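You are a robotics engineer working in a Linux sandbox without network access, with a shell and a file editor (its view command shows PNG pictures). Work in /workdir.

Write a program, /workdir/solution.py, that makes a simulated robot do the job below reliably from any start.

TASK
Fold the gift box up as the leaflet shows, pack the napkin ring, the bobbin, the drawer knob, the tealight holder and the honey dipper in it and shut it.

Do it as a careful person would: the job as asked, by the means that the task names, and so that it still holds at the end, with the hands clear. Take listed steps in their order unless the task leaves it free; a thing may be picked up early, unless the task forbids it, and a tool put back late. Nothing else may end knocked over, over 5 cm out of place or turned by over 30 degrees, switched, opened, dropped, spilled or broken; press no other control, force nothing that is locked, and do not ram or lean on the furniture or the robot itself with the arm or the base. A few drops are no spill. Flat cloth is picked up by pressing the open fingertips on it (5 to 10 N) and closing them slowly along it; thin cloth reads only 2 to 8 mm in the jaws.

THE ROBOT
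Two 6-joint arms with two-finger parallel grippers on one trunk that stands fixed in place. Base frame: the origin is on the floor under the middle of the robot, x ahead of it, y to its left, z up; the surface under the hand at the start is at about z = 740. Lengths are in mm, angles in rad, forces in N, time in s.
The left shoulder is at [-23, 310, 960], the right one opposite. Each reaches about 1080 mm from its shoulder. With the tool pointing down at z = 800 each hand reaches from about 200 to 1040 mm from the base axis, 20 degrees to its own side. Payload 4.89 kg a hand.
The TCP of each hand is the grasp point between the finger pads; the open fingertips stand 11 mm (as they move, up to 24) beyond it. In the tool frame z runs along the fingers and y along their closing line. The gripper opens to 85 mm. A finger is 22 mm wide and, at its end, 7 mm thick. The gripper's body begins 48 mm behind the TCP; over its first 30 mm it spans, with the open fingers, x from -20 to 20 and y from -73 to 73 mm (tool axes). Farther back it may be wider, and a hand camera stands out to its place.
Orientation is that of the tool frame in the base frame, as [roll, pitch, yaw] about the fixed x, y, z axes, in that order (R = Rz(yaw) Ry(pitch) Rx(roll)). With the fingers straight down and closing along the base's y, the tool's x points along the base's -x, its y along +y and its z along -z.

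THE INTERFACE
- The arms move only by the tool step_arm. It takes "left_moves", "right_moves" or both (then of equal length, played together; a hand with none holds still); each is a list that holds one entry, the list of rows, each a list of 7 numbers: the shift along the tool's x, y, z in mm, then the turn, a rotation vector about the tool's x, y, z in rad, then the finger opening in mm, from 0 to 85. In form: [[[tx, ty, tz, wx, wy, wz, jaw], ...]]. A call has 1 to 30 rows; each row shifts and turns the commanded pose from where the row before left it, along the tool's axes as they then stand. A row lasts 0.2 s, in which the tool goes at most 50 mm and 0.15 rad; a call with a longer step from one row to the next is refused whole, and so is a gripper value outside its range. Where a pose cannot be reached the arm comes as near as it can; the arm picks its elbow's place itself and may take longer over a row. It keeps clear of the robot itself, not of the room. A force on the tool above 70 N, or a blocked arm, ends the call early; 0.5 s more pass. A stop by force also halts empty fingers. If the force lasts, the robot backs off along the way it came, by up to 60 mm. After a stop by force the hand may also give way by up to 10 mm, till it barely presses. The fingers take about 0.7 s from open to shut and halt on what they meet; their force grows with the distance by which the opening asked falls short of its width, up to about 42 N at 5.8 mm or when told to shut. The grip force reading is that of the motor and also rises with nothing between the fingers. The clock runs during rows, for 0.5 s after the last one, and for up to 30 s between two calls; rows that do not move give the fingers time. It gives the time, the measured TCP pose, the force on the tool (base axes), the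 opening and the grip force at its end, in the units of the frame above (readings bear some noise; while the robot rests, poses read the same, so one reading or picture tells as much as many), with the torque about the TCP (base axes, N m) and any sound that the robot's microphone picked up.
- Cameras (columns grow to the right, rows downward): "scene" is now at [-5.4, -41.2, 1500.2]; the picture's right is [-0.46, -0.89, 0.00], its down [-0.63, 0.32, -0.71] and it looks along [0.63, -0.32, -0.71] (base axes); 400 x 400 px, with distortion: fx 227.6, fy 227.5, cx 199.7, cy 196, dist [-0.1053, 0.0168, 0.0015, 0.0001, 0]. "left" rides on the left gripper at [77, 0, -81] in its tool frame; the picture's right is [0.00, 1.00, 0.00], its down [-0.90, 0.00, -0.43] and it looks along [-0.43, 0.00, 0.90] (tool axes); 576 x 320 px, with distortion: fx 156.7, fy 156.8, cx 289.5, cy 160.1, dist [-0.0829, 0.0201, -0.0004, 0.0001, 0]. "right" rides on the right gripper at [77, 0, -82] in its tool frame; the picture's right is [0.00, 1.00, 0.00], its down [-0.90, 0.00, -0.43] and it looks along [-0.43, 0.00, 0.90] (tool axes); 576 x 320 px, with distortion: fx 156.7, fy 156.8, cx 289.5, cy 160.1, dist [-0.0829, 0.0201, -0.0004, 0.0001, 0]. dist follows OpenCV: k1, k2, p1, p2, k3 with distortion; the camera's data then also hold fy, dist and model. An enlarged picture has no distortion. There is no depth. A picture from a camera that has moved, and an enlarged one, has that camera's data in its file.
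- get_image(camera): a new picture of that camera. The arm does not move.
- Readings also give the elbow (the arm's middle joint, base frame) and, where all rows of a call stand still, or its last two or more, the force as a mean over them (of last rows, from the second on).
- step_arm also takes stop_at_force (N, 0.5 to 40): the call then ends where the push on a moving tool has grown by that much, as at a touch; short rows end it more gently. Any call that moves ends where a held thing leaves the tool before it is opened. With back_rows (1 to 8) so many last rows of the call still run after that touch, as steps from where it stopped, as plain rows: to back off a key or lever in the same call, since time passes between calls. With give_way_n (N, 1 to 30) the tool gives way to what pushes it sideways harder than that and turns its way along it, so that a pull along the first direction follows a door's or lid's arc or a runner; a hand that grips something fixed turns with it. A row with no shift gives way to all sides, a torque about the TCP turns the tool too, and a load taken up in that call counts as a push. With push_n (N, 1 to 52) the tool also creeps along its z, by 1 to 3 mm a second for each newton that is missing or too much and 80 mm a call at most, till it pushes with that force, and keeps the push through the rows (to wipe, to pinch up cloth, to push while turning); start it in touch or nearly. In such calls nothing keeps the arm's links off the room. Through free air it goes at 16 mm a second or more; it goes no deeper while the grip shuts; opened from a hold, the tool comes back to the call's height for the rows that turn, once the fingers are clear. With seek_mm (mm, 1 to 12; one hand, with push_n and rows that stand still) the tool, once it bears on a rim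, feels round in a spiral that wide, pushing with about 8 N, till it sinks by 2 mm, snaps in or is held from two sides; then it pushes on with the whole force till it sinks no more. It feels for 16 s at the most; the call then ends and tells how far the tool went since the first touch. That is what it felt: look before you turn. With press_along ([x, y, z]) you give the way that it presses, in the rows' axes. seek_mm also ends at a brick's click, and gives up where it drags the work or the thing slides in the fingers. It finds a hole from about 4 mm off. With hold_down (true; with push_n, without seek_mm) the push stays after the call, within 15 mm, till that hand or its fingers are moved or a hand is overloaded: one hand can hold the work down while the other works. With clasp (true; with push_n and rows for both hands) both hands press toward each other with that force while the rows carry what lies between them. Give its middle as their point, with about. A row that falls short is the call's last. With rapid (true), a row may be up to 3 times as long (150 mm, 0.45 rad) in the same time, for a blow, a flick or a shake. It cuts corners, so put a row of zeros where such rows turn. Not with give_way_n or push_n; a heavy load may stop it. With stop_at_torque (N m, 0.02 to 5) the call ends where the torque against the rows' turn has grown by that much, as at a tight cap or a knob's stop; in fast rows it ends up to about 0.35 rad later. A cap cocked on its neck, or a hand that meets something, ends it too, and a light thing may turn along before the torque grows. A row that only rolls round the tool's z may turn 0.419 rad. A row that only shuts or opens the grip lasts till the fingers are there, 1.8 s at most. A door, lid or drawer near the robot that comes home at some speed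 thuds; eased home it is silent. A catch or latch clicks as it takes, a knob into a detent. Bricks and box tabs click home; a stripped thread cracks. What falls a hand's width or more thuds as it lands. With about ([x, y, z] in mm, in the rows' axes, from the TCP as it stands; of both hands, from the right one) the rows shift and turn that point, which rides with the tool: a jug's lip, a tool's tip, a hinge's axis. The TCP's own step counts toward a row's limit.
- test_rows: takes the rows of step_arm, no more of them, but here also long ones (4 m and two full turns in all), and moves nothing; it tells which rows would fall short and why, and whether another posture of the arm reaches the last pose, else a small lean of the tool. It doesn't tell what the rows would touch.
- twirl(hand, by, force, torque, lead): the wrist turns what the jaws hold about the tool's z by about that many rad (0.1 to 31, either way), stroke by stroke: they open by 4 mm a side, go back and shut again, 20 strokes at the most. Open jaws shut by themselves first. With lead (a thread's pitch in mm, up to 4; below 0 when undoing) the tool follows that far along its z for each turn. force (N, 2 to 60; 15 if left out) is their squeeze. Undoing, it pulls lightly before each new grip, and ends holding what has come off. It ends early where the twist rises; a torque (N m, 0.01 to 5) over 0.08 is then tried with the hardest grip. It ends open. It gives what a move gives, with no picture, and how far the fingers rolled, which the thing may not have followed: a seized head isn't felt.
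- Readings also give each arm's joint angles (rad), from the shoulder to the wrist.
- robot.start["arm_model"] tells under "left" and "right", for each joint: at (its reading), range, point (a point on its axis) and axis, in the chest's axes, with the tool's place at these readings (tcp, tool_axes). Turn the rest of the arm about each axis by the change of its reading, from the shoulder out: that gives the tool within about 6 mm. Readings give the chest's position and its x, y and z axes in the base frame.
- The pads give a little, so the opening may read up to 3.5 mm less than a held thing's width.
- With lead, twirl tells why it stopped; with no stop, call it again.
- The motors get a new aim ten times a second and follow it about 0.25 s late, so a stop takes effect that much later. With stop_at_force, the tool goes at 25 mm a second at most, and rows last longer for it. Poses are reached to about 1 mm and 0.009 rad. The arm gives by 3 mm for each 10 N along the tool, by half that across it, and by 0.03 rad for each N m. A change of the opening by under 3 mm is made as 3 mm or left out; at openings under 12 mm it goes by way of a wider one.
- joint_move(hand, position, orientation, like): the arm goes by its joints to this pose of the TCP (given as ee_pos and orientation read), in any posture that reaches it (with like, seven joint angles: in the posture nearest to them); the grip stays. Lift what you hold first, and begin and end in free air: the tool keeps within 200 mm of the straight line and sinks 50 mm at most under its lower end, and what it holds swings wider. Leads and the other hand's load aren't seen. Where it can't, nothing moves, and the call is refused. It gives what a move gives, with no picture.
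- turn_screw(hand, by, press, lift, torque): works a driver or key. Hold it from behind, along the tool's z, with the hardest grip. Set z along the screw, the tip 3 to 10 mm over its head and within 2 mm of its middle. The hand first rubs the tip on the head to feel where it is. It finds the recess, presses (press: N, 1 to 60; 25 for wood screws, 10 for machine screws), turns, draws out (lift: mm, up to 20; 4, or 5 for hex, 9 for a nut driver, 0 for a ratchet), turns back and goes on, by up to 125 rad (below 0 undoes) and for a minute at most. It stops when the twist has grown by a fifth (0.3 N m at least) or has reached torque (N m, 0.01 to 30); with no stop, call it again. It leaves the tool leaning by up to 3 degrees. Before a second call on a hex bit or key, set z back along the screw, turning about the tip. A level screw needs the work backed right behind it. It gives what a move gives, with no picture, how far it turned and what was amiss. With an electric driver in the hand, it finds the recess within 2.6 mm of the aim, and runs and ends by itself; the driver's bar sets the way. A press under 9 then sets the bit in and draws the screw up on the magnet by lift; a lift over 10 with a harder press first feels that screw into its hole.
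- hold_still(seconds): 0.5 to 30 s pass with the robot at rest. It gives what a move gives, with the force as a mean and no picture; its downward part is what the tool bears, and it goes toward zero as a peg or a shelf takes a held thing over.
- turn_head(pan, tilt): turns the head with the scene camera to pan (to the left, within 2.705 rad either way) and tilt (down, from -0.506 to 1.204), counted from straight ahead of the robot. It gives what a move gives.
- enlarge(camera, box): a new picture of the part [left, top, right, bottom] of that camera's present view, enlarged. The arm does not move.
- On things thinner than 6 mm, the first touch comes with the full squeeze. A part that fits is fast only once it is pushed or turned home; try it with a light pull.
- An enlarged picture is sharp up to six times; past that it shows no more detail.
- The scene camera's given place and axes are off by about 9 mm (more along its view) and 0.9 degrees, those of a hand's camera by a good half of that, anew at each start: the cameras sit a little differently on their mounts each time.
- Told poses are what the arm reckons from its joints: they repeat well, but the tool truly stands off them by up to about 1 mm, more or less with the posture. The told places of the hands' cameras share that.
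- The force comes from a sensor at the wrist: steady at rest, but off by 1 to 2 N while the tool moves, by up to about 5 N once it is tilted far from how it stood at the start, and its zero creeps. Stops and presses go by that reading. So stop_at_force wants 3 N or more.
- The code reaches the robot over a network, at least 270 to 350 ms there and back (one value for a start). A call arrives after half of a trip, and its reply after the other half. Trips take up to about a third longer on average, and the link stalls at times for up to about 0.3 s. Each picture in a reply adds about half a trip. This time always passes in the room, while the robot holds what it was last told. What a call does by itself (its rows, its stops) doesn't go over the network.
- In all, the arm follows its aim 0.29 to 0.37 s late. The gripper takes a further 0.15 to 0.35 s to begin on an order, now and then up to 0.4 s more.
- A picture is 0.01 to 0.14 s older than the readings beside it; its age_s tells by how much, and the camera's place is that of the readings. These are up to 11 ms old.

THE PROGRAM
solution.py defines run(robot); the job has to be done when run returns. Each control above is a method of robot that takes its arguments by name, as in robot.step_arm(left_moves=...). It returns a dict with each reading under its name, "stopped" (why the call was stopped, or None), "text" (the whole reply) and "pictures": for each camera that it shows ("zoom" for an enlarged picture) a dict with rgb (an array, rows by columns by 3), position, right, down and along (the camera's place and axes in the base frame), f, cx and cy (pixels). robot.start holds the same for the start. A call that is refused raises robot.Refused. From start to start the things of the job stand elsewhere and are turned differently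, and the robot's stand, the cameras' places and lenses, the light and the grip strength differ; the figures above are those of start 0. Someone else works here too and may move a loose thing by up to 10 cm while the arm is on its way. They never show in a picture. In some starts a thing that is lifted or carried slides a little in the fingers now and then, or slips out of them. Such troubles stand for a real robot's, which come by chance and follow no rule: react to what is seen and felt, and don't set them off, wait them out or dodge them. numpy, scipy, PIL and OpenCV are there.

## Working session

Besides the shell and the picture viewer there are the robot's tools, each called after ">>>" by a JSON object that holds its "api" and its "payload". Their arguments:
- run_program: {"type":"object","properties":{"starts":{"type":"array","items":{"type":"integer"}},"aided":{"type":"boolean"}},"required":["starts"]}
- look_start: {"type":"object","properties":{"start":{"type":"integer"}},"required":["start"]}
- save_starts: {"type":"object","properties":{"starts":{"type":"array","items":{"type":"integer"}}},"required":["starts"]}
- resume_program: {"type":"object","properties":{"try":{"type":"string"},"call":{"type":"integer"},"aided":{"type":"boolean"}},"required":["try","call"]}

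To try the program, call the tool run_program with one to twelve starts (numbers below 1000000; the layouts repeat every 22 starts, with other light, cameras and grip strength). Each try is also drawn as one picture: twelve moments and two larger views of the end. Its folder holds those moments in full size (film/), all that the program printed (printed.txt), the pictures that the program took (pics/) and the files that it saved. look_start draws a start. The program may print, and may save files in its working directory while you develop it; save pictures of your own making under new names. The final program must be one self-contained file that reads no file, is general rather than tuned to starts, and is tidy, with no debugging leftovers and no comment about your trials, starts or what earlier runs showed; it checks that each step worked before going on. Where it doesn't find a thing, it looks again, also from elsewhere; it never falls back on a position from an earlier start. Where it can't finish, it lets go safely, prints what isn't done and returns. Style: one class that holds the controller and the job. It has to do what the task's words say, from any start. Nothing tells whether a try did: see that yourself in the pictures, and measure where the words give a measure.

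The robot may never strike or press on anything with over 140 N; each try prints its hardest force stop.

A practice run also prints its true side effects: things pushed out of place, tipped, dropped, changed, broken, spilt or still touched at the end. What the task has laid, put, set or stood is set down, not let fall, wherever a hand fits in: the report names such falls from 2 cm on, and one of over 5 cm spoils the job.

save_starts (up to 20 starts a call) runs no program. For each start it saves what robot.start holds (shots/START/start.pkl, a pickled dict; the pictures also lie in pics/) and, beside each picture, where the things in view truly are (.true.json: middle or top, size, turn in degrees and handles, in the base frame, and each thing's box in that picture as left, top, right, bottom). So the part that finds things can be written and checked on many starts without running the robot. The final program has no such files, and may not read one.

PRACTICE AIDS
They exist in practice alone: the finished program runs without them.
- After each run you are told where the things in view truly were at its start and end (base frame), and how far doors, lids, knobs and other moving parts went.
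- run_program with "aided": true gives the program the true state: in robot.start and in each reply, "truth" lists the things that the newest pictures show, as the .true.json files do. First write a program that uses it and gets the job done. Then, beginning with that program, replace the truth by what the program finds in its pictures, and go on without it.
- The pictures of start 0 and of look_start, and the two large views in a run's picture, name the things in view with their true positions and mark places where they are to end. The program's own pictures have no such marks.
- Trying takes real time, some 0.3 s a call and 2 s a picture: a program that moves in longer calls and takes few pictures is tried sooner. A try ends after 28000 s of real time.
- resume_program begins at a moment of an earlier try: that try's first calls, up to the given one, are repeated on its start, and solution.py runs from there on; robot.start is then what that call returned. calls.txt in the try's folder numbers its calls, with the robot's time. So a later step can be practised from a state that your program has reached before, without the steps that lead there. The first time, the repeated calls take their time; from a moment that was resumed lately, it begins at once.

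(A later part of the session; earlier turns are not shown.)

```bash
cd /workdir/src; cat c_eyes.py
```

```text
    # ----- seeing -----

    def look(self, camera):
        """A picture with its camera's place, and the part of it that the arms leave clear."""
        picture = self.call("enlarge", camera=camera, box=FRAMING[camera])["pictures"]["zoom"]
        view = {"camera": camera, "rgb": cv2.GaussianBlur(picture["rgb"].astype(np.float32), (0, 0), 0.7),
                "place": np.array(picture["position"]), "f": picture["f"], "centre": np.array([picture["cx"], picture["cy"]]),
                "axes": np.column_stack([picture[key] for key in ("right", "down", "along")])}
        solids = []
        for hand in HANDS:
            ends = arm_shape(hand, self.joints(hand), self.aim[hand][2] and self.reading[hand + "_opening"])[2][0]
            first = FINGERS - 2 if hand == camera else 0
            solids += [(pair[:, None] + (radius + 4) * AROUND).reshape(-1, 3) for pair, radius in zip(ends[first:], RADII[first:])]
        view["clear"] = 1 - shadow(view, self.mounts[camera], solids)
        return view

    def view_of(self, target, distance, sight=-UP, wide=None, hands=HANDS):
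        """Takes a hand to where its camera sees target, as nearly as can be along sight, and looks."""
        poses = [(target - distance * axes @ SIGHT - axes @ CAMERA, axes, 85) for axes in LOOKING]
        costs = np.array([np.degrees(np.arccos(min(1, pose[1] @ SIGHT @ unit(sight)))) / 5 for pose in poses])
        costs += 0 if wide is None else np.array([4 - 4 * pose[1][:, 1] @ wide for pose in poses])
        found, obstacles = [], self.obstacles()
        for hand in hands:
            q, shapes, room = self.postures(hand, poses, obstacles)
            room = np.minimum(room, shapes[:, FINGERS:, 0, 2].min(1) - self.origin[2] - 50)
            effort = np.abs(q - self.joints(hand)).max(1)
            found += [(costs[k] + effort[k], hand, k) for k in np.flatnonzero(room > 18)]
        for _, hand, k in sorted(found)[:6]:
            try:
                self.travel({hand: poses[k], OTHER[hand]: self.resting(OTHER[hand])})
                return self.look(hand)
            except Trouble:
                continue
        return None

    def frames(self, folds=None, origin=None, axes=None):
        """The panels' turns and shifts into the base frame."""
        origin, axes = (self.origin, self.axes) if origin is None else (origin, axes)
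        return {name: (axes @ rotation, origin + axes @ shift) for name, (rotation, shift) in panel_frames(folds or self.folds).items()}

    def fit_box(self, views, loose=(), calibrate=False):
        """Fits the box's place and loose folds to its outline in the views; keeps them if the outline bears them out."""
        names = [name for name in PANELS if name in loose or abs(self.folds[name]) > 4 or name == "lid" and self.slope() > 10]
        cameras = sorted({view["camera"] for view in views})
        spread = np.r_[40, 40, 8, [8 if name in loose else 2.5 for name in names],
                       np.tile(np.repeat([5, 0.01] if calibrate else [1.3, 0.002], 3), len(cameras))]
        panels, points, _ = rim_points()

        def state(x):
            x = x * spread
            folds = {**self.folds, **{name: self.folds[name] + change for name, change in zip(names, x[3:])}}
            mounts = {**self.mounts, **{c: self.mounts[c] + change for c, change in zip(cameras, x[3 + len(names):].reshape(-1, 6))}}
            return folds, self.origin + [*x[:2], 0], turn(UP, x[2]) @ self.axes, mounts

        def misses(x):
            *box, mounts = state(x)
            frames = self.frames(*box)
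            return np.concatenate([((project(view, mounts[view["camera"]], placed(frames, panels[k], points[k])) - edge) * normals).sum(1)
                                   for view, (k, normals, edge, _) in zip(views, matches)])
        x = np.zeros(len(spread))
        for reach in (14, 8, 4, 3):
            *box, mounts = state(x)
            matches = [match_outline(view, mounts[view["camera"]], self.frames(*box), reach) for view in views]
            miss = misses(x)
            slopes = np.column_stack([(misses(x + step) - miss) / 1e-3 for step in 1e-3 * np.eye(len(x))])
            for _ in range(5):
                weights = 0.3 / (1 + (miss / (0.25 * reach)) ** 2)
                certainty = slopes.T @ (slopes * weights[:, None]) + np.eye(len(x))
                step = np.linalg.solve(certainty, slopes.T @ (weights * miss) + x)
                x, miss = x - step, miss - slopes @ step
        doubt = spread * np.sqrt(np.diag(np.linalg.inv(certainty)))
        rim = placed(self.frames(*state(x)[:3]), panels, points)
        allowed = [np.maximum(1.3, 1.8 * view["f"] / np.linalg.norm(rim[m[0]] - view["place"], axis=1)) for view, m in zip(views, matches)]
        agreed = [part.sum() for part in np.split(np.abs(miss) < np.concatenate(allowed), np.cumsum([len(m[0]) for m in matches])[:-1])]
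        self.note = (list(zip(agreed, [m[3] for m in matches])), doubt[:3], [doubt[3 + names.index(n)] for n in loose])
        if any(count < 0.55 * m[3] - 12 for count, m in zip(agreed, matches)) or sum(agreed) < 50 or (doubt[:3] > [3, 3, 0.8]).any():
            return False
        folds, *place, mounts = state(x)
        self.relocate(*place)
        self.folds.update({name: folds[name] for name in loose})
        if calibrate:
            self.mounts = mounts
        return True

    def seek_box(self, views, span):
        """Finds the box afresh in the views, turned by up to span either way."""
        for step in (4, 2):
            headings = heading_of(self.axes[:, 0]) + np.arange(-span, span + 1, step)
            share, origin, heading = search_box(views, self.mounts, self.folds, self.origin, headings)
            if share < 0.25:
                return False
            self.relocate(origin, turn(UP, heading))
            span = 4
        return True

    def corners(self):
        return outline_of("base", panel_frames({})) @ self.axes.T + self.origin

    def shift_from(self, corners):
        return np.linalg.norm(self.corners() - corners, axis=1).max()

    def check_place(self):
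        """Makes sure that the hands' cameras show the box where it is thought to be."""
        place, before = (self.origin, self.axes), self.corners()
        there = self.trusting or self.fit_box([self.look(hand) for hand in HANDS]) and self.shift_from(before) < 8
        self.relocate(*place)
        self.trusting = False
        if not there:
            raise Astray("the box is not where it was")

    def inspect(self, guesses=(), y=80, first_sight=-UP):
        """Looks at the box, that far along it, for its place and the angles of the panels that are guessed."""
        self.let_go()
        self.folds.update(guesses)
        sloping = bool(10 < self.slope() < 70)
        y, loose = min(y, 170), {*guesses, *("back wall", "lid") * (sloping or "lid" in guesses)}
        for sight, distance in ((first_sight, 300), (-UP, 400), (Y - 2 * UP, 380), (X - 2 * UP, 440), (-Y - 2 * UP, 380)):
            view = self.view_of(y * Y, distance + max(60 * (not guesses), 80 * sloping), sight, Y)
            if view and self.rocked and self.scan_folds(view, "base")["base"] > 0.5 * self.slope():
                self.press_base()
                continue
            self.rocked &= not view
            for afresh in (False, True) * bool(view):
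                self.folds.update(guesses)
                if afresh and not self.seek_box([view], 40):
                    break
                if guesses:
                    self.fit_box([view], loose)
                for name in guesses:
                    self.folds.update(self.scan_folds(view, *["back wall"] * (name == "lid"), name))
                if self.fit_box([view], loose):
                    return
        raise Trouble("the box is not to be seen")

    def scan_folds(self, view, *names):
        """The angles at which panels best cover the card in a picture; an ear over the flat card shows by its darker face."""
        mount, light, name = self.mounts[view["camera"]], view["rgb"].sum(-1), names[-1]
        card = np.clip((warmth(view["rgb"]) - 0.06) * 30, -1, 1) * view["clear"] * (light > 60)
        flat = [solid for other, solid in zip(PANELS, panel_solids(self.frames())) if other != name and np.ptp(solid[:, 2]) < 12]
        dark = np.clip((0.88 - light / cv2.morphologyEx(light + 1, cv2.MORPH_CLOSE, np.ones((25, 25)))) * 12, -1, 1)
        dark *= view["clear"] * shadow(view, mount, flat) * ("ear" in name)

        def score(folds):
            solids = panel_solids(self.frames({**self.folds, **folds}))
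            own = shadow(view, mount, [solids[list(PANELS).index(name)]])
            return (shadow(view, mount, solids) * card).sum() + (own * dark).sum() - 0.5 * abs(folds[name] - self.folds[name])
        angles = range(-72 if "ear" in name else 0, 130, 3) if len(names) == 1 else range(0, 97, 6)
        return max((dict(zip(names, choice)) for choice in itertools.product(angles, repeat=len(names))), key=score)

    def survey(self):
        """Finds the blank, learns from it how the cameras sit, and maps the table."""
        self.origin = 700 * X + TABLE * UP
        for pan in (None, 0.0, 0.7, -0.7):
            if pan is not None:
                self.travel({hand: self.resting(hand) for hand in HANDS})
                self.call("turn_head", pan=pan, tilt=0.75)
            glances = [self.look(camera) for camera in ("scene", *HANDS)]
            if not self.seek_box(glances, 180):
                continue
            views = []
            for hand, (y, distance, sight, wide) in itertools.product(HANDS, SURVEY):
                views.append(self.view_of(y * Y, distance, np.array(sight), np.array(wide), [hand]))
            views = [view for view in views if view] + [self.look("scene")]
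            if self.seek_box(views, 40) and self.fit_box(views, calibrate=True):
                self.map_table(views)
                along = np.cross(UP, self.edge[0])
                for far in (330, 560):    # the table where the lid will lie, and behind it
                    target = (self.workplace() + far * along + 40 * self.edge[0] - self.origin) @ self.axes
                    views += [view for view in [self.view_of(target, 400, wide=along @ self.axes)] if view]
                self.map_table(views)
                return self.find_things(THINGS, views)
        raise Trouble("the blank is not to be seen")

    def map_table(self, views):
        """Maps the table's front edge, its free top, and how far each place is from other things that stand on it."""
        apart = distance_from(footprint(self.folds, self.origin, self.axes))
        looks = bare_table([overhead(view, self.mounts[view["camera"]], self.origin[2]) for view in views], (apart > 20) & (apart < 150))
        bare = np.nansum(looks, 0) > 0.45 * np.isfinite(looks).sum(0)
        labels = cv2.connectedComponents(cv2.morphologyEx(bare.astype(np.uint8), cv2.MORPH_OPEN, disc(10)) | (apart < 16))[1]
        top = labels == labels[apart == 0][0]
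        self.edge = normal, offset = strongest_edge(looks, (apart < 25) | (apart > 400) | (distance_from(top) > 20), np.arange(-80, 80, 0.5))
        depth, along = GRID @ normal[:2] - offset, GRID @ np.cross(UP, normal)[:2]
        beyond = (depth < 8) | (along < np.percentile(along[top & (depth > 30)], 1) + 8)
        free = cv2.morphologyEx((top | beyond).astype(np.uint8), cv2.MORPH_CLOSE, disc(45))
        self.top = (free > 0) & ~beyond
        self.clutter = distance_from(1 - free) - distance_from(free)

    def spot_things(self, names, views, area):
        """The patches of wood in an area that the other things do not account for."""
        known = [capsule_of(name, *place) for name, place in self.things.items() if name not in names]
        return wooden_things(views, self.mounts, self.frames(), self.origin[2] + 13, area, known)

    def find_things(self, names, views=()):
        """Looks over the table until each of these things is found."""
        views, targets = list(views), [self.things[name][0] for name in names if name in self.things]
        self.things = {name: place for name, place in self.things.items() if name not in names}
        normal, along = self.edge[0], np.cross(UP, self.edge[0])
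        targets += [self.workplace() + inward * normal + aside * along for inward, aside in SEARCH]
        for count, target in enumerate(targets):
            views += [view for view in [self.view_of((target - self.origin) @ self.axes * [1, 1, 0], 360)] if view]
            patches = self.spot_things(names, views, distance_from(self.top) < 20)
            costs = np.array([[unlikeness(name, patch) + np.linalg.norm(patch["centre"] - self.workplace()) / 900 for patch in patches] for name in names])
            rows, columns = linear_sum_assignment(costs)
            self.note = costs[rows, columns]; self.S('things %s' % self.note)
            if len(rows) == len(names) and costs[rows, columns].max() < 2 + 0.22 * count:
                self.things.update({name: (patches[k]["centre"], patches[k]["heading"]) for name, k in zip(names, columns)})
                return
        raise Trouble("not all the things are to be seen")

    def refind(self, name, views, reach=45):
        """Takes a thing's place from close views; returns how far it was from where it was thought to be."""
        centre, heading = self.things[name]
        patches = self.spot_things([name], views, np.linalg.norm(GRID - centre[:2], axis=-1) < reach + THINGS[name][0] / 2 + 12)
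        costs = [unlikeness(name, patch) + np.linalg.norm(patch["centre"] - centre) / reach for patch in patches]
        self.note = costs
        if min(costs, default=9) > 3:
            return np.inf
        patch = patches[np.argmin(costs)]
        self.things[name] = patch["centre"], patch["heading"]
        return np.linalg.norm(capsule_of(name, *self.things[name])[0][:, None] - capsule_of(name, centre, heading)[0], axis=-1).min(1).max()
```

```bash
cd /workdir/src; cat c_fold.py
```

```text
    # ----- folding -----

    def prise(self, hand, crease, width, axes, push, top=45):
        """Lifts a flat panel by friction on its edge, so that it stays a little way up; returns its crease as felt."""
        point, out, _ = crease
        at = functools.partial(beside, crease, axes)
        self.stroke(hand, (40, at(width + 7, 12)), (8, at(width + 7, 3)))
        on_table = self.overhang(point + width * out) < -5 and self.stroke(hand, (1.5, at(width + 7, -7)), stop_at_force=3)
        floor = self.pose(hand)[0][2] - TIP - point[2] - 1.2 if on_table else -0.8
        self.S('floor %.1f' % floor)
        for _ in range(4):
            short = push / 3
            self.stroke(hand, (10, at(width + 6, floor)), (4, at(width - short, floor)))
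            short += np.clip((push - self.force(hand) @ out) / 1.7, -5, 8)
            self.stroke(hand, (3, at(width - short, floor)))
            self.S('push')
            if self.force(hand) @ out < 0.25 * push:    # it is up already and has given way
                return crease
            error = (self.pose(hand)[0] - crease[0]) @ out - 9 - width
            crease, short = (crease[0] + error * out, out, UP), short + error
            at = functools.partial(beside, crease, axes)
            self.stroke(hand, (20, *[at((width - short) * cos(a), floor + (width - 0.7 * short) * sin(a))
                                     for a in (4, 10, 17, 25, 0.76 * top, top)]))
            self.S('t45')
            lifted = self.force(hand) @ out > 0.25 * push
            self.stroke(hand, (12, at(0.75 * width, 0.6 * width), at(width + 4, 0.3 * width), at(width + 4, 1)))
            self.S('rest')
            if lifted:
                return crease
        raise Trouble("a panel could not be lifted off the table")

    def overhang(self, point):
        """How far a place stands out over the table's front edge."""
        normal, offset = self.edge
        return offset - normal @ (self.origin + self.axes @ point)

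    def fold_panel(self, name, top, dwell):
        """Raises a side, a wing or the flap and folds it over to the angle top, from where it springs back."""
        width, push, spots = (48.1, 23, BASE_SPOTS) if "side" in name else (40.3, 28, LID_SPOTS)
        radius, sweeps = width - 11, [{**self.lid_held_flat(), name: angle} for angle in (self.folds[name], 90, 140)]
        creases = [crease_of(name, along=along) for along in (0, -35, 35)]
        hanging = [crease for crease in creases if self.overhang(crease[0] + width * crease[1]) > 22]
        if hanging:
            def from_below(option):
                crease, axes = option
                start = touching(crease[0] + crease[1] * (width + 16) - 14 * UP, axes, UP - crease[1])
                return [self.clear_of(start), start, *pushing(crease, radius, (60, top - 15), axes)]
            options = [(crease, leaning(heading_of(crease[1]) + swing, 35, spin))
                       for crease, swing, spin in itertools.product(hanging, (0, 30, -30), (180, 0, 90, -90))]
            hand, (crease, axes) = self.set_up(from_below, options, spots, 45, sweeps)
            start = from_below((crease, axes))[1]
            legs = [(35, start), (10, shifted(start, -24 * crease[1])), (8, *pushing(crease, radius, range(0, 90, 11), axes))]
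        else:
            def from_above(option):
                start = beside(*option, width + 7, 0)
                return [self.clear_of(start), start, *pushing(option[0], radius, (90, top), option[1])]
            options = [(crease, tool_axes(-UP, x=way * crease[1])) for crease in creases for way in (1, -1)]
            hand, (crease, axes) = self.set_up(from_above, options, spots, 48, sweeps)
            if self.folds[name] < 30:
                crease = self.prise(hand, crease, width * cos(self.folds[name]), axes, push)
            at = functools.partial(beside, crease, axes)
            legs = [(30, at(width + 4, 1)), (6, *[at(width * cos(a) - 5, width * (sin(a) - 0.3)) for a in (19, 28, 37, 46, 55)]),
                    (8, at(0.3 * width, 0.85 * radius))]
        self.stroke(hand, *legs, (8, *pushing(crease, radius, [*range(90, top, 11), top], axes)))
        self.S('top')
        if dwell:
            self.call("hold_still", seconds=dwell)
        back = pushing(crease, radius, range(top - 20, 50, -20), axes)
        self.stroke(hand, (16, *back), (30, hover(back[-1], 90)))
        self.S('back')
        self.inspect({name: 0.53 * top, **{ear: -42 for ear in PANELS if PANELS[ear][0] == name}}, crease_of(name)[0][1])

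    def press_base(self):
        """Brings the base back to the table when it has stayed rocked up."""
        options = list(itertools.product(range(0, 360, 30), (0, 15, 30), (0, 90, -90, 180)))
        ends = [touching(np.array([0, 20, 12]), leaning(*angles)) for angles in options]
        hand, index = self.choose([[hover(end, 190), end] for end in ends], [tilt / 5 for _, tilt, _ in options])
        self.travel({hand: hover(ends[index], 190), OTHER[hand]: self.resting(OTHER[hand])})
        self.stroke(hand, (30, hover(ends[index], 85)))
        self.lower(hand, ends[index])
        self.S('base pressed')
        self.stroke(hand, (30, hover(ends[index], 190)))

    def fold_ear(self, name, top):
        """Leans the side out so that its ear swings clear of the card below, creases the ear and sets the side square."""
        point, out, _ = crease_of(name)
        corner, inward = np.sign(point) * [96.5, 98, 0], -np.sign(point) * X
        first = int(min(self.folds[name], 0)) - 20

        def swung(option, angle):
            normal = cos(angle) * inward - sin(angle) * out
            lean, high = np.interp(angle, [0, 100, 150], [12, 20, 0]), np.interp(angle, [0, 120], [8, 18])
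            slant = turn(Y, -option[1] * np.interp(angle, [100, 150], [1, 0.5]))
            axes = slant @ tool_axes(sin(lean) * normal - cos(lean) * UP, x=option[0] * inward)
            return pushing((corner + high * UP, out, inward), 42, [angle], axes)[0]

        def poses(option):
            axes = turn(Y, -option[1] / 2) @ tool_axes(-UP, x=option[0] * inward)
            inside = touching(corner - 70 * out + 22 * inward + 30 * UP + option[1] / 8 * X, axes, -inward)
            return [hover(inside), inside, *[swung(option, a) for a in (first, 45, 90, 130, top)]]
        spots = [(x, -np.sign(point[1]) * y) for x in (-40, 0, 40) for y in (0, 35, 70)]
        options = list(itertools.product((1, -1), (0, 12, 22)))    # which way round, and the slant toward the robot
        hand, way = self.set_up(poses, options, spots, 35, [{}, {name: 90}, {name: 140}], lambda option: option[1] / 2.5)
        inside, outside = poses(way)[1:3]
        self.stroke(hand, (30, inside), (7, shifted(inside, -26 * inward)), (20, inside), (45, hover(inside), hover(outside)),
                    (12, outside), (14, *[swung(way, a) for a in (*range(first + 15, top, 18), top)]))
        self.S('top')
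        back = [swung(way, a) for a in np.linspace(top - 20, 0.55 * top - 25, 4)]
        away = touching(corner - 28 * out - 20 * inward + 34 * UP, inside[1], inward)
        self.stroke(hand, (20, *back), (45, hover(back[-1]), hover(away)), (35, away), (7, shifted(away, 20.5 * inward)),
                    (20, away), (45, hover(away)))
        self.S('off')
        self.inspect({name: 0.55 * top, PANELS[name][0]: 90}, 0)

    def fold_front_wall(self):
        """Stands the front wall up, rolls its inner wall down over the ears and clicks its tabs home."""
        crease, flat = crease_of("front wall"), self.folds["wall top"] < 25

        def poses(option):
            axes = tool_axes(-UP, x=option[0] * Y)
            raising = [beside(crease, axes, *place) for place in ((108, 75), (108, 0), (0, 85), (-40, 35), (50, 115))]
            rolling = [astride(crease, option[1], *place, 40, 85) for place in ((52, 80), (48, 30), (34, 23))]
            turning = between(raising[-1], rolling[:1], 100)[2::3]
            return (raising + turning) * flat + rolling + [rolled(crease, option[1], 70), nipping(crease, option[1], 11, 18, -19)]
        hand, (first, way) = self.set_up(poses, list(itertools.product((1, -1), repeat=2)), REAR_SPOTS, 42)
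        if flat:
            crease = self.raise_front_wall(hand, crease, tool_axes(-UP, x=first * Y))
        if crease and self.roll_inner_wall(hand, crease, way):
            self.folds.update({"front wall": 90, "wall top": 90, "inner wall": 90, "right front ear": 90, "left front ear": 90})
        self.inspect({"front wall": self.folds["front wall"]}, 0)

    def raise_front_wall(self, hand, crease, axes):
        """Lifts the front wall by the inner wall's edge, stands it up and bends its top over; returns its crease as felt if that worked."""
        point, out, _ = crease
        if self.folds["front wall"] < 20:
            point = self.prise(hand, (point + 50 * out, out, UP), 51, axes, 21, 41)[0] - 50 * out
        at = functools.partial(beside, (point, out), axes)
        by_edge = [at(95 * cos(a), 95 * sin(a) - np.interp(a, [5, 30, 55], [9, 6, 5])) for a in (5, 8, 11, *range(15, 56, 5))]
        by_face = [at(radius * cos(a), radius * sin(a)) for a, radius in ((62, 90), (70, 90), (79, 89), (88, 88))]
        self.stroke(hand, (8, *by_edge), (10, *by_face)); self.S('up')
        # Pushed close to the wall's top first, the card breaks at the lower of the two creases there.
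        self.stroke(hand, (6, at(0, 80), at(-4, 69), at(-14, 63), at(-24, 55.5))); self.S('near')
        self.stroke(hand, (12, at(-10, 66), at(2, 74), at(2, 89)),
                    (6, *[at(2 - 41 * sin(a), 47.8 + 41 * cos(a)) for a in (15, 30, 45, 60, 73, 85)])); self.S('over')
        for back in (3.5, 7, 1):    # the ears must lie flat against the wall, or the inner wall lands on them
            self.stroke(hand, (2, at(back - 41, 51.4))); self.S('back')
            down = [at(back - 22 - radius * sin(a), 47.8 + radius * cos(a)) for a, radius in ((95, 20), (110, 21), (125, 22), (140, 23), (147, 25))]
            self.stroke(hand, (3, *down), stop_at_force=26)
            bent = self.pose(hand)[0][2] < 45 + TIP
            if bent:
                self.S('down')
                self.call("hold_still", seconds=4)
                break
            self.S('stopped')
        self.stroke(hand, (14, at(-40, 50), at(-20, 70), at(10, 90), at(50, 115))); self.S('off')
        self.folds.update({"front wall": 52, "wall top": 57 if bent else 24, "inner wall": 28})
        return (point - out, out, UP) if bent else None

    def roll_inner_wall(self, hand, crease, way):
        """Takes the front wall between the fingers and rolls the inner wall down; returns whether its tabs clicked home."""
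        at, nip = functools.partial(astride, crease, way), functools.partial(nipping, crease, way)
        clicks = self.clicks
        self.stroke(hand, (25, at(52, 80, 40, 85), at(48, 30, 40, 85)),
                    (8, *[at(*place, 40, 85) for place in ((34, 23), (24, 26), (12, 33), (1, 38))]),
                    (4, at(1, 42, 40, 72), at(1, 42, 40, 60), at(1, 40, 40, 55)))
        self.S('on')
        self.stroke(hand, (4, *[rolled(crease, way, a) for a in range(70, 151, 8)]))
        self.S('rolled')
        self.call("hold_still", seconds=2)
        nips = [nip(inside, 18, -15) for inside in (22, 18, 14, 11)]
        self.stroke(hand, (4, *nips, *[(*nips[-1][:2], 0)] * 3)); self.S('nipped')
        for high, lean in itertools.product((22.5, 22.5, 18, 18), (-4, -19)):    # rocking walks the tabs over the base into their slots
            if self.clicks - clicks < 2:
                self.stroke(hand, (1.5, *[(*nip(7.5, high + 0.15 * lean, lean)[:2], 0)] * 2)); self.S('rock %d' % lean)
        wide = (*nip(8, 20, 0)[:2], 30)
        if self.clicks == clicks:
            self.stroke(hand, (5, *[rolled(crease, way, a) for a in range(150, 69, -16)], at(1, 42, 40, 85)),
                        (12, at(24, 26, 40, 85), at(48, 30, 40, 85), at(52, 80, 40, 85)))
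            self.folds["inner wall"] = 50
            return False
        top = touching(crease[0] + [0, 4.2, 48.5], wide[1])
        self.stroke(hand, (4, *[(*self.aimed(hand)[:2], 30)] * 3, wide)); self.S('open')
        self.stroke(hand, (25, hover(wide, 66), *[hover(top, 66)] * 4), (8, shifted(top, 4 * UP)), (2, shifted(top, -11 * UP)))
        self.S('pressed')
        self.stroke(hand, (15, hover(top, 90)))
        self.S('off')
        return True

    def free_wings(self):
        """The lid's wings that the fingers can get around, since they are off the table or stand out over its edge."""
        return [name for name in ("right lid wing", "left lid wing") if self.folds[name] > 60 or self.folds["back wall"] + self.folds["lid"] > 10
                or self.overhang(crease_of(name)[0] + 40 * crease_of(name)[1]) > 28]

    def raise_lid(self, top, dwell):
        """Takes the lid by a wing and stands it up, which creases the back wall, and eases it back to where it rests."""
        def pinch(option, angle, jaw, back=0):
            name, way, along, slant, swivel = option
            side, begun = np.sign(PANELS[name][1][0]), min(1, abs(angle - first) / 35)
            bent = self.folds["lid"] + begun * (6 - self.folds["lid"])
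            rotation, shift = panel_frames({name: max(self.folds[name], 45), "back wall": angle - bent, "lid": bent})[name]
            axes = rotation @ turn(UP, side * (slant + swivel * begun)) @ tool_axes(-side * X, y=way * UP)
            return rotation @ [side * 117, along, CARD / 2] + shift - (8 + back) * axes[:, 2], axes, jaw

        def poses(option):
            return [pinch(option, first, wide, 60), *[pinch(option, a, 30) for a in np.linspace(first, top, 6)], pinch(option, 46, wide, 60)]
        first, flat = self.folds["back wall"] + self.folds["lid"], self.folds["left lid wing"] < 60
        wide = 80 if flat else 30
        options = list(itertools.product(self.free_wings(), (1, -1), (225, 285), (-10, 0, 15, 30, 45), (0, 28)))
        sweeps = [{}] + [{"back wall": 0.85 * angle, "lid": 0.15 * angle} for angle in np.linspace(40, top + 10, 7)]
        hand, option = self.set_up(poses, options, FRONT_SPOTS, 25, sweeps, lambda option: abs(option[3]) / 15 + option[4] / 6)
        self.S('option %s' % (option,))
        at = functools.partial(pinch, option)
        self.stroke(hand, (20, *[at(first, jaw, -0.3 * min(jaw, 60) * flat) for jaw in np.linspace(wide, 0, 7)], at(first, 0))); self.S('pinched')
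        self.stroke(hand, (30, *[at(a, 0) for a in (first + 4, *np.arange(first + 10, top - 6, 8), top - 6, top)])); self.S('up!')
        self.call("hold_still", seconds=dwell)
        self.stroke(hand, (30, *[at(a, 0) for a in range(top - 8, 45, -8)], at(46, wide), at(46, wide), at(46, wide, 60))); self.S('off')
        self.folds[option[0]] = max(self.folds[option[0]], 22)
        self.inspect({"back wall": 33}, 100)

    def shut_lid(self):
        """One hand brings the lid over and backs the box; the other tucks the flap in and presses the lid home."""
        def behind(option, angle, radius):
            spin, swing = option
            tilt, steep = np.interp(angle, [60, 130], [45, 30]), max(angle, 45)
            across = upward(180 - tilt)
            axes = turn(across, swing) @ leaning(90, tilt, spin)
            point = crease_of("back wall")[0] + 47.9 * upward(min(angle, 90)) + 193 * upward(angle) + 1.5 * upward(angle - 90)
            thick = 7 * np.clip(0.5 + 3 * across @ upward(steep + 90), 0, 1)
            return point - (193 - radius) * upward(steep) - (40 + thick) * across - tip_length(80) * axes[:, 2], axes, 80

        def upward(angle):
            return cos(angle) * Y + sin(angle) * UP

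        def tucking(axes, lid, angle, further=0):
            return shifted(pushing(crease_of("lid flap", {"back wall": 90, "lid": lid}), 100 - lid, [angle], axes)[0], further * Y)

        def backing(axes):
            return touching(np.array([0, -104, 40]), axes, Y)

        def pressing(axes, y, z):
            return touching(np.array([0, y, z]), axes)
        self.let_go()
        backs = list(itertools.product((90, -90), (0, 20, -20, 35, -35)))
        fronts = [turn(Y, swing) @ leaning(270, 30, spin) for spin, swing in itertools.product((0, 180), (0, 20, -20, 35, -35))]
        back_ways = [[shifted(behind(option, 24, 165), 60 * Y + 90 * UP), shifted(behind(option, 24, 165), 60 * Y),
                      *[behind(option, *step) for step in ((24, 165), (60, 165), (105, 165), (108, 65), (164, 69))]] for option in backs]
        front_ways = [[hover(backing(axes), 90), backing(axes), tucking(axes, 70, 50), pressing(axes, -75, 50)] for axes in fronts]
        scores = []
        for hand in HANDS:
            for a, b in itertools.product(self.workable(hand, back_ways), self.workable(OTHER[hand], front_ways)):
                room = min(a[2], b[2], gaps(a[1][:, None], RADII, b[1][None], RADII).min())
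                swing = abs(backs[a[0]][1]) + 100 * abs(fronts[b[0]][0, 2])
                scores += [(min(room, 24) - 0.2 * swing - a[3] - b[3], hand, a[0], b[0])] * int(room > 0)
        if not scores:
            raise Trouble("the two hands find no room to shut the lid")
        _, hand, back, front = max(scores)
        self.S('shut %s' % ((hand, backs[back], front, max(scores)[0]),))
        self.travel({hand: back_ways[back][0], OTHER[hand]: front_ways[front][0]})
        self.check_place()
        other, axes, at = OTHER[hand], fronts[front], functools.partial(behind, backs[back])
        self.stroke(other, (30, backing(axes)))
        self.stroke(hand, (25, *back_ways[back][1:3], *[at(a, 165) for a in range(33, 106, 9)]),
                    (14, *[at(*step) for step in ((108, 65), (117, 65), (126, 65), (135, 66), (145, 67), (155, 68), (161, 69))]))
        self.folds.update({"back wall": 84, "lid": 60})
        before = shifted(tucking(axes, 70, 20), 18 * UP - 22 * Y)
        self.stroke(other, (20, shifted(backing(axes), -35 * Y), before))
        for further in (7, 10, 13):    # the box and both hands give a little as the flap is pushed in
            self.stroke(hand, (6, at(161, 69)))
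            self.S('over')
            self.stroke(other, (15, *[tucking(axes, 70, a) for a in (20, 50)]),
                        (6, *[tucking(axes, 70, a, further * (a - 50) / 56) for a in (65, 80, 92, 100, 106)]))
            self.S('tucked')
            lids = (72, 74, 76, 78, 80, 82, 83, 85, 87, 87)    # the finger eases off only once the flap's edge is well inside
            self.play({hand: [at(93 + lid, 69) for lid in lids],
                       other: [tucking(axes, min(lid, 81), 106, np.interp(lid, [83, 87], [further, -1])) for lid in lids]})
            self.S('in %.1f' % (self.pose(hand)[0][2] - at(180, 69)[0][2]))
            self.stroke(other, (8, shifted(self.aimed(other), -24 * Y)), (25, pressing(axes, -130, 100), pressing(axes, -72, 100)))
            self.S('left')
            self.stroke(other, (5, pressing(axes, -72, 49)), stop_at_force=18)
            self.S('home')
            if contact(self.pose(other))[2] + self.force(other)[2] / 4 < 52.8:    # a flap that lies on the wall holds the lid higher
                break
            self.stroke(other, (20, pressing(axes, -72, 150), before))
        else:
            raise Trouble("the flap does not go in behind the front wall")
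        self.play({h: between(self.aimed(h), [shifted(self.aimed(h), 60 * UP)], 12) for h in HANDS})
        self.S('up')
        self.folds["back wall"] = 88
        self.inspect({"lid": 92, "lid flap": 86}, 0, X - 0.8 * UP)
```

```bash
cd /workdir/src; cat d_move.py
```

```text
    # ----- moving the things and the blank -----

    def thing(self, name):
        """A thing's centre and heading in the box's frame."""
        centre, heading = self.things[name]
        return (centre - self.origin) @ self.axes, heading - heading_of(self.axes[:, 0])

    def note_thing(self, name, centre, heading):
        self.things[name] = self.origin + self.axes @ centre, heading + heading_of(self.axes[:, 0])

    def grips(self, name, floor):
        """Poses for taking a thing, each with its cost and the heading that the closing fingers give to the thing."""
        (length, width, *_), (centre, lying) = THINGS[name], self.thing(name)
        grips, long = [], length > width
        twists = [twist for twist in (20, -20, 40, -40) if long and self.gap_to_others(name, centre, lying + twist) > 0]
        for heading, tilt, way, twist in itertools.product(range(0, 360, 20), (0, 15, 25, 35, 45, 58), (1, -1), (0, *twists)):
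            axes = leaning(heading, tilt, 90 - 90 * way)
            if long:
                axes = tool_axes(axes[:, 2], x=way * level(lying + twist))
            if abs(axes[2, 1]) < 0.13 and (tilt or (heading == 0 if long else way > 0)):
                jaw = min(85, width + 24 + 0.9 * abs(twist))
                # The thing's widest part, 11 high, lies equally far inside the pads' end and their lower side.
                depth = (8.5 - jaw / 2 * abs(axes[2, 1])) / (abs(axes[2, 0]) + abs(axes[2, 2]))
                place = centre + (floor - 2) * UP + axes @ [(11 - depth) * np.clip(3 * axes[2, 0], -1, 1), 0, depth - tip_length(width)]
                cost = tilt / 6 + 10 * (tilt > 45) + 30 * abs(axes[2, 1]) + abs(twist) / 3
                grips += [((place + slide * level(lying), axes, jaw), cost + abs(slide) / 3, lying + twist) for slide in (0, 25, -25)[:1 + 2 * long]]
        return grips

    def plan_carry(self, name, places):
        """A hand with the poses in which it takes a thing and sets it down at one of the places (centre, headings, cost)."""
        (centre, lying), width, obstacles = self.thing(name), THINGS[name][1], self.obstacles(without=name)
        floor = CARD * (sample(distance_from(footprint(self.folds, self.origin, self.axes)), cell_of(self.things[name][0][None, None]))[0, 0] < 30)
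        grips = self.grips(name, floor)
        ways, choices = [[hover(grip[0], 85), grip[0]] for grip in grips], []
        for hand in HANDS:
            scores = [(min(room, 12) - grips[k][1] - 0.5 * effort, hand, k) for k, _, room, effort in self.workable(hand, ways, obstacles)]
            choices += sorted(scores)[-30:]
        for _, hand, k in sorted(choices, reverse=True):
            take, _, heading = grips[k]
            slide = (contact(take) - centre) @ level(lying) * (heading != lying)
            offset = take[0] - centre + slide * (level(heading) - level(lying))
            options = [(place, turn(UP, angle - heading), cost) for place, angles, cost in places for angle in angles]
            sets = [(place - floor * UP + rotation @ offset, rotation @ take[1], width + 7) for place, rotation, _ in options]
            start = self.joints(hand, [take])[0]
            found = [(min(room, 10) - options[j][2] - 0.7 * np.abs(self.joints(hand, [sets[j]])[0] - start).max(), j)
                     for j, _, room, _ in self.workable(hand, [[hover(pose, 85), pose] for pose in sets], obstacles)]
            if found:
                j = max(found)[1]
                return hand, take, sets[j], heading_of(options[j][1] @ level(heading)), options[j][0]
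        raise Trouble(f"no hand can take the {name} to its place")

    def take_up(self, name, places):
        """Finds a thing from close by and lifts it; returns the plan for carrying it to one of the places."""
        sure = self.is_inside(name)
        for _ in range(5):
            hand, take, *plan = self.plan_carry(name, places())
            self.travel({hand: hover(take, 85), OTHER[hand]: self.resting(OTHER[hand])})
            before, moved = self.things[name][0], self.refind(name, [self.look(hand)]) if not sure else 0
            self.S('refind %s %.1f %s' % (name, moved, self.note))
            if moved == np.inf:    # the fingers may have hidden it
                self.find_things([name])
                sure = np.linalg.norm(self.things[name][0] - before) < 6
            if moved > 4:
                continue
            shut = (*take[:2], 0)
            self.stroke(hand, (25, hover(take, 60 if self.is_inside(name) else 40)))
            if not self.stroke(hand, (5, take), stop_at_force=6):
                self.stroke(hand, (5, shut, shut), (8, shifted(shut, 16 * UP)), (25, hover(shut, 85)))
                self.S('lifted')
                if self.is_holding(hand):
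                    return hand, take, *plan
            self.let_go()
            self.find_things([name])
            sure = self.is_inside(name)
        raise Trouble(f"the {name} could not be taken up")

    def is_holding(self, hand):
        return self.aim[hand][2] == 0 and self.reading[hand + "_opening"] > 5

    def set_down(self, hand, pose):
        """Lowers what a hand holds until it stands, and lets go of it."""
        if not self.stroke(hand, (5, shifted((*pose[:2], 0), 14 * UP)), stop_at_force=7):
            self.stroke(hand, (3, shifted((*pose[:2], 0), -4 * UP)), stop_at_force=3)
        self.S('down')
        here = (*self.pose(hand)[:2], min(85, self.reading[hand + "_opening"] + 12))
        self.stroke(hand, (5, here, here, here), (10, shifted(here, 30 * UP)), (30, hover(here, 85)), (30, (*hover(here, 85)[:2], 85)))

    def carry(self, name, places):
        """Takes a thing to one of the places, or back if that is not free after all, and sees where it has come to lie."""
        self.let_go()
        hand, take, put, heading, place = self.take_up(name, places)
        origin, (ends, radius) = self.thing(name), capsule_of(name, place, heading)
        self.loads[hand] = (ends - put[0]) @ put[1], radius
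        del self.things[name]
        try:
            self.travel({hand: hover((*put[:2], 0), 85)})
            self.lower(hand, shifted((*put[:2], 0), 26 * UP))
        except Trouble:
            put, (place, heading) = take, origin
            self.stroke(hand, (25, hover(self.aimed(hand), 85)))
            self.travel({hand: hover((*put[:2], 0), 85)})
        finally:
            del self.loads[hand]
        held = self.is_holding(hand)
        self.set_down(hand, put) if held else self.let_go()
        self.note_thing(name, place, heading)
        if not held or self.refind(name, [self.peer() if self.is_inside(name) else self.look(hand)]) == np.inf:
            self.find_things([name])
        self.S('set %s %s' % (name, self.thing(name)[0] - place))
        if put is take:
            raise Trouble(f"the place for the {name} was not free")

    def peer(self):
        """A close view down into the box, which also gives the box's place afresh."""
        view = self.view_of(np.zeros(3), 235, wide=Y)
        if view is None or not self.fit_box([view]):
            self.inspect()
        return view or self.look("scene")

    def is_inside(self, name):
        return self.folds["front wall"] > 80 and np.abs(self.thing(name)[0][:2]).max() < 97

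    def gap_to_others(self, name, centre, heading):
        """How far a thing at this place in the box's frame would stay from the other things."""
        ends, radius = capsule_of(name, centre, heading)
        others = [capsule_of(other, *self.thing(other)) for other in self.things if other != name]
        return gaps(ends[None], np.array([radius]), np.array([c[0] for c in others]), np.array([c[1] for c in others]))

    def least_of(self, field, name, centre, heading):
        """The least value of a map of distances under a thing at this place in the box's frame."""
        ends, radius = capsule_of(name, centre, heading)
        return sample(field, cell_of(np.linspace(*ends, 3) @ self.axes.T + self.origin)[None]).min() - radius

    def free_places(self, name, apart, near):
        """Places for a thing on the bare table, well apart from the box and the other things, the nearest to near first."""
        found, inland = [], distance_from(~self.top)
        for dx, dy in sorted(itertools.product(range(-400, 401, 25), repeat=2), key=np.linalg.norm):
            place = np.array([near[0] + dx, near[1] + dy, 13])
            angles = [a for a in self.thing(name)[1] + np.arange(0, 360, 45) if self.least_of(apart, name, place, a) > 52
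                      and self.least_of(inland, name, place, a) > 25 and self.gap_to_others(name, place, a) > 30]
            reach = min(np.linalg.norm(self.origin + self.axes @ place - shoulder(hand)) for hand in HANDS)
            if angles and reach < 1040:
                found.append((place, angles, np.hypot(dx, dy) / 40 + max(0, reach - 880) / 20))
            if len(found) == 30:
                break
        return found

    def clear_way(self, moves=()):
        """Takes the things away from where the box will lie after these moves, and from its way there."""
        now = footprint(self.folds, self.origin, self.axes)
        shapes = [footprint(self.folds, *place) for move in moves for place in move[2][1:]] or [now]
        apart = np.minimum(distance_from(shapes[-1]), distance_from(np.max(shapes, 0)) + 20)
        for kind, amount, ((origin, axes), *_) in moves:
            if kind == "swing":
                finger = origin + axes @ (self.swing_point(amount[0]) + 23 * X)
                apart = np.minimum(apart, np.linalg.norm(GRID - finger[:2], axis=-1).astype(np.float32))
        for _ in range(10):
            gap, name = min([(self.least_of(apart, name, *self.thing(name)), name) for name in self.things if not self.is_inside(name)], default=(99, ""))
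            if gap > 36:
                return
            self.carry(name, lambda: self.free_places(name, np.minimum(apart, distance_from(now) + 20), self.thing(name)[0]))
        raise Trouble("the things could not be moved out of the way")

    def workplace(self):
        """The place for the box's base: where both hands reach it, with its left panels over the table's edge."""
        normal, offset = self.edge
        return (offset + 88) * normal - (135 + 140 * normal[1]) * np.cross(UP, normal) + self.origin[2] * UP

    def swing_point(self, pivot):
        """The point of the blank's right edge that, when pushed, turns it about the pivot."""
        name = "right side" if pivot > 0 else "right lid wing"
        flat, raised = SWINGS[pivot]
        return np.array([*(flat if self.folds[name] < 8 else raised), 0])

    def misplacement(self, origin, axes):
        """For the blank at this place: how far it has to go inward, along the table's edge and round; 0 where it is near enough."""
        normal, goal = self.edge[0], self.workplace()
        skew = wrapped(heading_of(normal) - heading_of(axes[:, 0]))
        skew *= abs(skew) > 2.4 and self.folds["back wall"] < 10
        inward = (goal - origin - (286 * (skew < 0) - 100 * (skew > 0)) * axes[:, 1]) @ normal
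        slide = (goal - origin) @ np.cross(UP, normal)
        return inward * (abs(inward) > (20 if skew else 7)), (slide - 12 * np.sign(slide)) * (abs(slide) > 27), skew

    def moves_from(self, origin, axes):
        """The drags and swings that the blank has room for at this place.

        Each is its kind, a shift or a turn about a pivot, and the blank's places on the way.
        """
        normal, offset = self.edge
        inward, slide, skew = self.misplacement(origin, axes)
        shifts = {(inward, slide), (inward, 0), (0, slide), (inward / 2, 0), (-35, 0), (0, 60), (0, -60)} - {(0, 0)}
        shifts = [a * normal + b * np.cross(UP, normal) for a, b in shifts]
        moves = [("drag", shift, [(origin + k * shift, axes) for k in (0, 0.3, 0.6, 1)]) for shift in shifts]
        for angle, pivot in itertools.product(np.clip(skew, -24, 24) * np.array([1, 0.5]), SWINGS):
            finger = origin + axes @ (self.swing_point(pivot) + 23 * X)
            if pivot * skew < 0 and sample(self.clutter, cell_of(finger)[None, None]) > 38:
                turned = [turn(UP, k * angle) @ axes for k in (0, 0.3, 0.6, 1)]
                moves.append(("swing", (pivot, angle), [(origin + pivot * (axes - new)[:, 1], new) for new in turned]))

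        def allowed(places):
            overlap = [(footprint(self.folds, *place) * (self.clutter < 12)).sum() for place in places]
            return max(overlap) <= overlap[0] + 15 and (places[-1][0] + 75 * places[-1][1][:, 1]) @ normal - offset > 58
        return [move for move in moves if allowed(move[2])]

    def blank_moves(self):
        """A short series of moves that brings the blank square to the workplace, or as near as can be."""
        def end_of(moves):
            return moves[-1][2][-1] if moves else (self.origin, self.axes)

        def to_go(moves):
            inward, slide, skew = self.misplacement(*end_of(moves))
            return np.sqrt(np.hypot(inward, slide) / 60) + np.sqrt(abs(skew) / 10)
        waiting, tried = [[]], []
        while waiting and len(tried) < 40 and (not tried or to_go(tried[-1])):
            waiting.sort(key=lambda moves: 0.7 * len(moves) + to_go(moves))
            tried.append(waiting.pop(0))
            waiting += [tried[-1] + [move] for move in self.moves_from(*end_of(tried[-1]))]
        return min(tried, key=lambda moves: 0.1 * len(moves) + to_go(moves))

    def work_alone(self, ways, costs):
        """Takes a hand to the start of one of the ways; returns the hand and that way."""
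        hand, index = self.choose(ways, costs)
        self.travel({hand: ways[index][0], OTHER[hand]: self.resting(OTHER[hand])})
        self.check_place()
        return hand, ways[index]

    def drag_blank(self, shift):
        """Presses a finger on the base and drags the blank; the finger slides on by about a quarter."""
        shift = shift @ self.axes * min(1, 260 / np.linalg.norm(shift))
        options = [option for option in itertools.product((0, -60, 60), (0, -50, 50), range(0, 360, 30), (0, 20, 35), (0, 180))
                   if self.overhang(np.array([*option[:2], 0])) < -15]
        starts = [touching(np.array([x, y, 8]) - 0.12 * unit(shift) * min(np.linalg.norm(shift), 100), leaning(*angles)) for x, y, *angles in options]
        ways = [[hover(start, 80), start, shifted(start, 1.24 * shift), hover(shifted(start, 1.24 * shift), 80)] for start in starts]
        hand, way = self.work_alone(ways, [tilt / 6 + np.hypot(x, y) / 10 for x, y, _, tilt, _ in options])
        self.lower(hand, way[1])
        self.press(hand, 12)
        along = [float(v) for v in -UP @ self.aim[hand][1]]
        self.stroke(hand, (10, shifted(self.aimed(hand), way[2][0] - way[1][0])), push_n=12, press_along=along)
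        self.resync(hand)
        self.stroke(hand, (25, hover(self.aimed(hand), 80)))
        self.relocate(self.origin + self.axes @ shift, self.axes)

    def swing_blank(self, pivot, angle):
        """Pushes one end of the blank sideways by its edge, so that it turns about a point near the other end."""
        edge, centre = self.swing_point(pivot), pivot * Y

        def at(axes, turned, gap, height):
            rotation = turn(UP, turned)
            place, axes, _ = touching(centre + rotation @ (edge + gap * X - centre), rotation @ axes, -rotation[:, 0])
            return hover((place - 20 * UP, axes, 0), height)
        turns = [turn(X, lean) @ tool_axes(-UP, x=way * X) for lean in (0, 20, -20) for way in (1, -1)]
        ways = [[at(axes, 0, 12, 80), at(axes, 0, 12, 4), at(axes, angle, 0, 4), at(axes, angle, 10, 80)] for axes in turns]
        hand, way = self.work_alone(ways, [20 * abs(axes[1, 2]) for axes in turns])
        axes = way[0][1]
        self.lower(hand, way[1])
        self.stroke(hand, (1.5, at(axes, 0, 12, -6)), stop_at_force=3)
        floor = self.pose(hand)[0][2] - at(axes, 0, 12, 0)[0][2] + 0.4
        self.stroke(hand, (8, at(axes, 0, 10, floor), *[at(axes, a, 0, floor) for a in np.linspace(0, angle, 6)], at(axes, angle, 8, 6)), (30, way[3]))
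        self.relocate(self.origin + self.axes @ (centre - turn(UP, angle) @ centre), turn(UP, angle) @ self.axes)

    def place_blank(self):
        """Clears the things out of the way and brings the blank to where both hands can work on it."""
        for _ in range(10):
            moves = self.blank_moves()
            self.S('moves %s' % [m[:2] for m in moves])
            self.clear_way(moves)
            if not moves:
                break
            kind, amount, _ = moves[0]
            self.drag_blank(amount) if kind == "drag" else self.swing_blank(*amount)
            self.inspect()
        self.settled = self.corners()

    def keep_in_place(self):
        if self.settled is None or self.shift_from(self.settled) > 25:
            self.place_blank()

    def is_packed(self, name, centre, heading, margin=0):
        ends, radius = capsule_of(name, centre, heading)
        return (np.abs(ends[:, :2] - [0, 4]) + radius + margin < [85, 84]).all()

    def pack(self, name):
        """Sets a thing down in the box, clear of the others and of where the wings and the flap will come down."""
        def places():
            found, waiting = [], [other for other in THINGS if other != name and not (other in self.things and self.is_inside(other))]
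            for x, y in itertools.product(np.arange(-66, 67, 6), repeat=2):
                place = np.array([x, y, CARD + 13])
                angles = [a for a in range(0, 360, 30) if self.is_packed(name, place, a, 4) and self.gap_to_others(name, place, a) > 3]
                crowding = [(THINGS[name][1] + THINGS[other][1]) / 2 + 12 - np.linalg.norm(place[:2] - SLOTS[other]) for other in waiting]
                if angles:
                    found.append((place, angles, np.linalg.norm(place[:2] - SLOTS[name]) / 2 + np.maximum(crowding, 0).sum()))
            return sorted(found, key=lambda place: place[2])[:50]
        if name not in self.things or self.whim and not self.is_inside(name):
            self.find_things([name])
        if not self.is_packed(name, *self.thing(name)):
            self.keep_in_place()
            try:
                self.plan_carry(name, places())
            except Trouble:
                apart = distance_from(footprint(self.folds, self.origin, self.axes))
                self.carry(name, lambda: self.free_places(name, apart, (0, -190)))
            self.carry(name, places)
        return self.is_packed(name, *self.thing(name))
```

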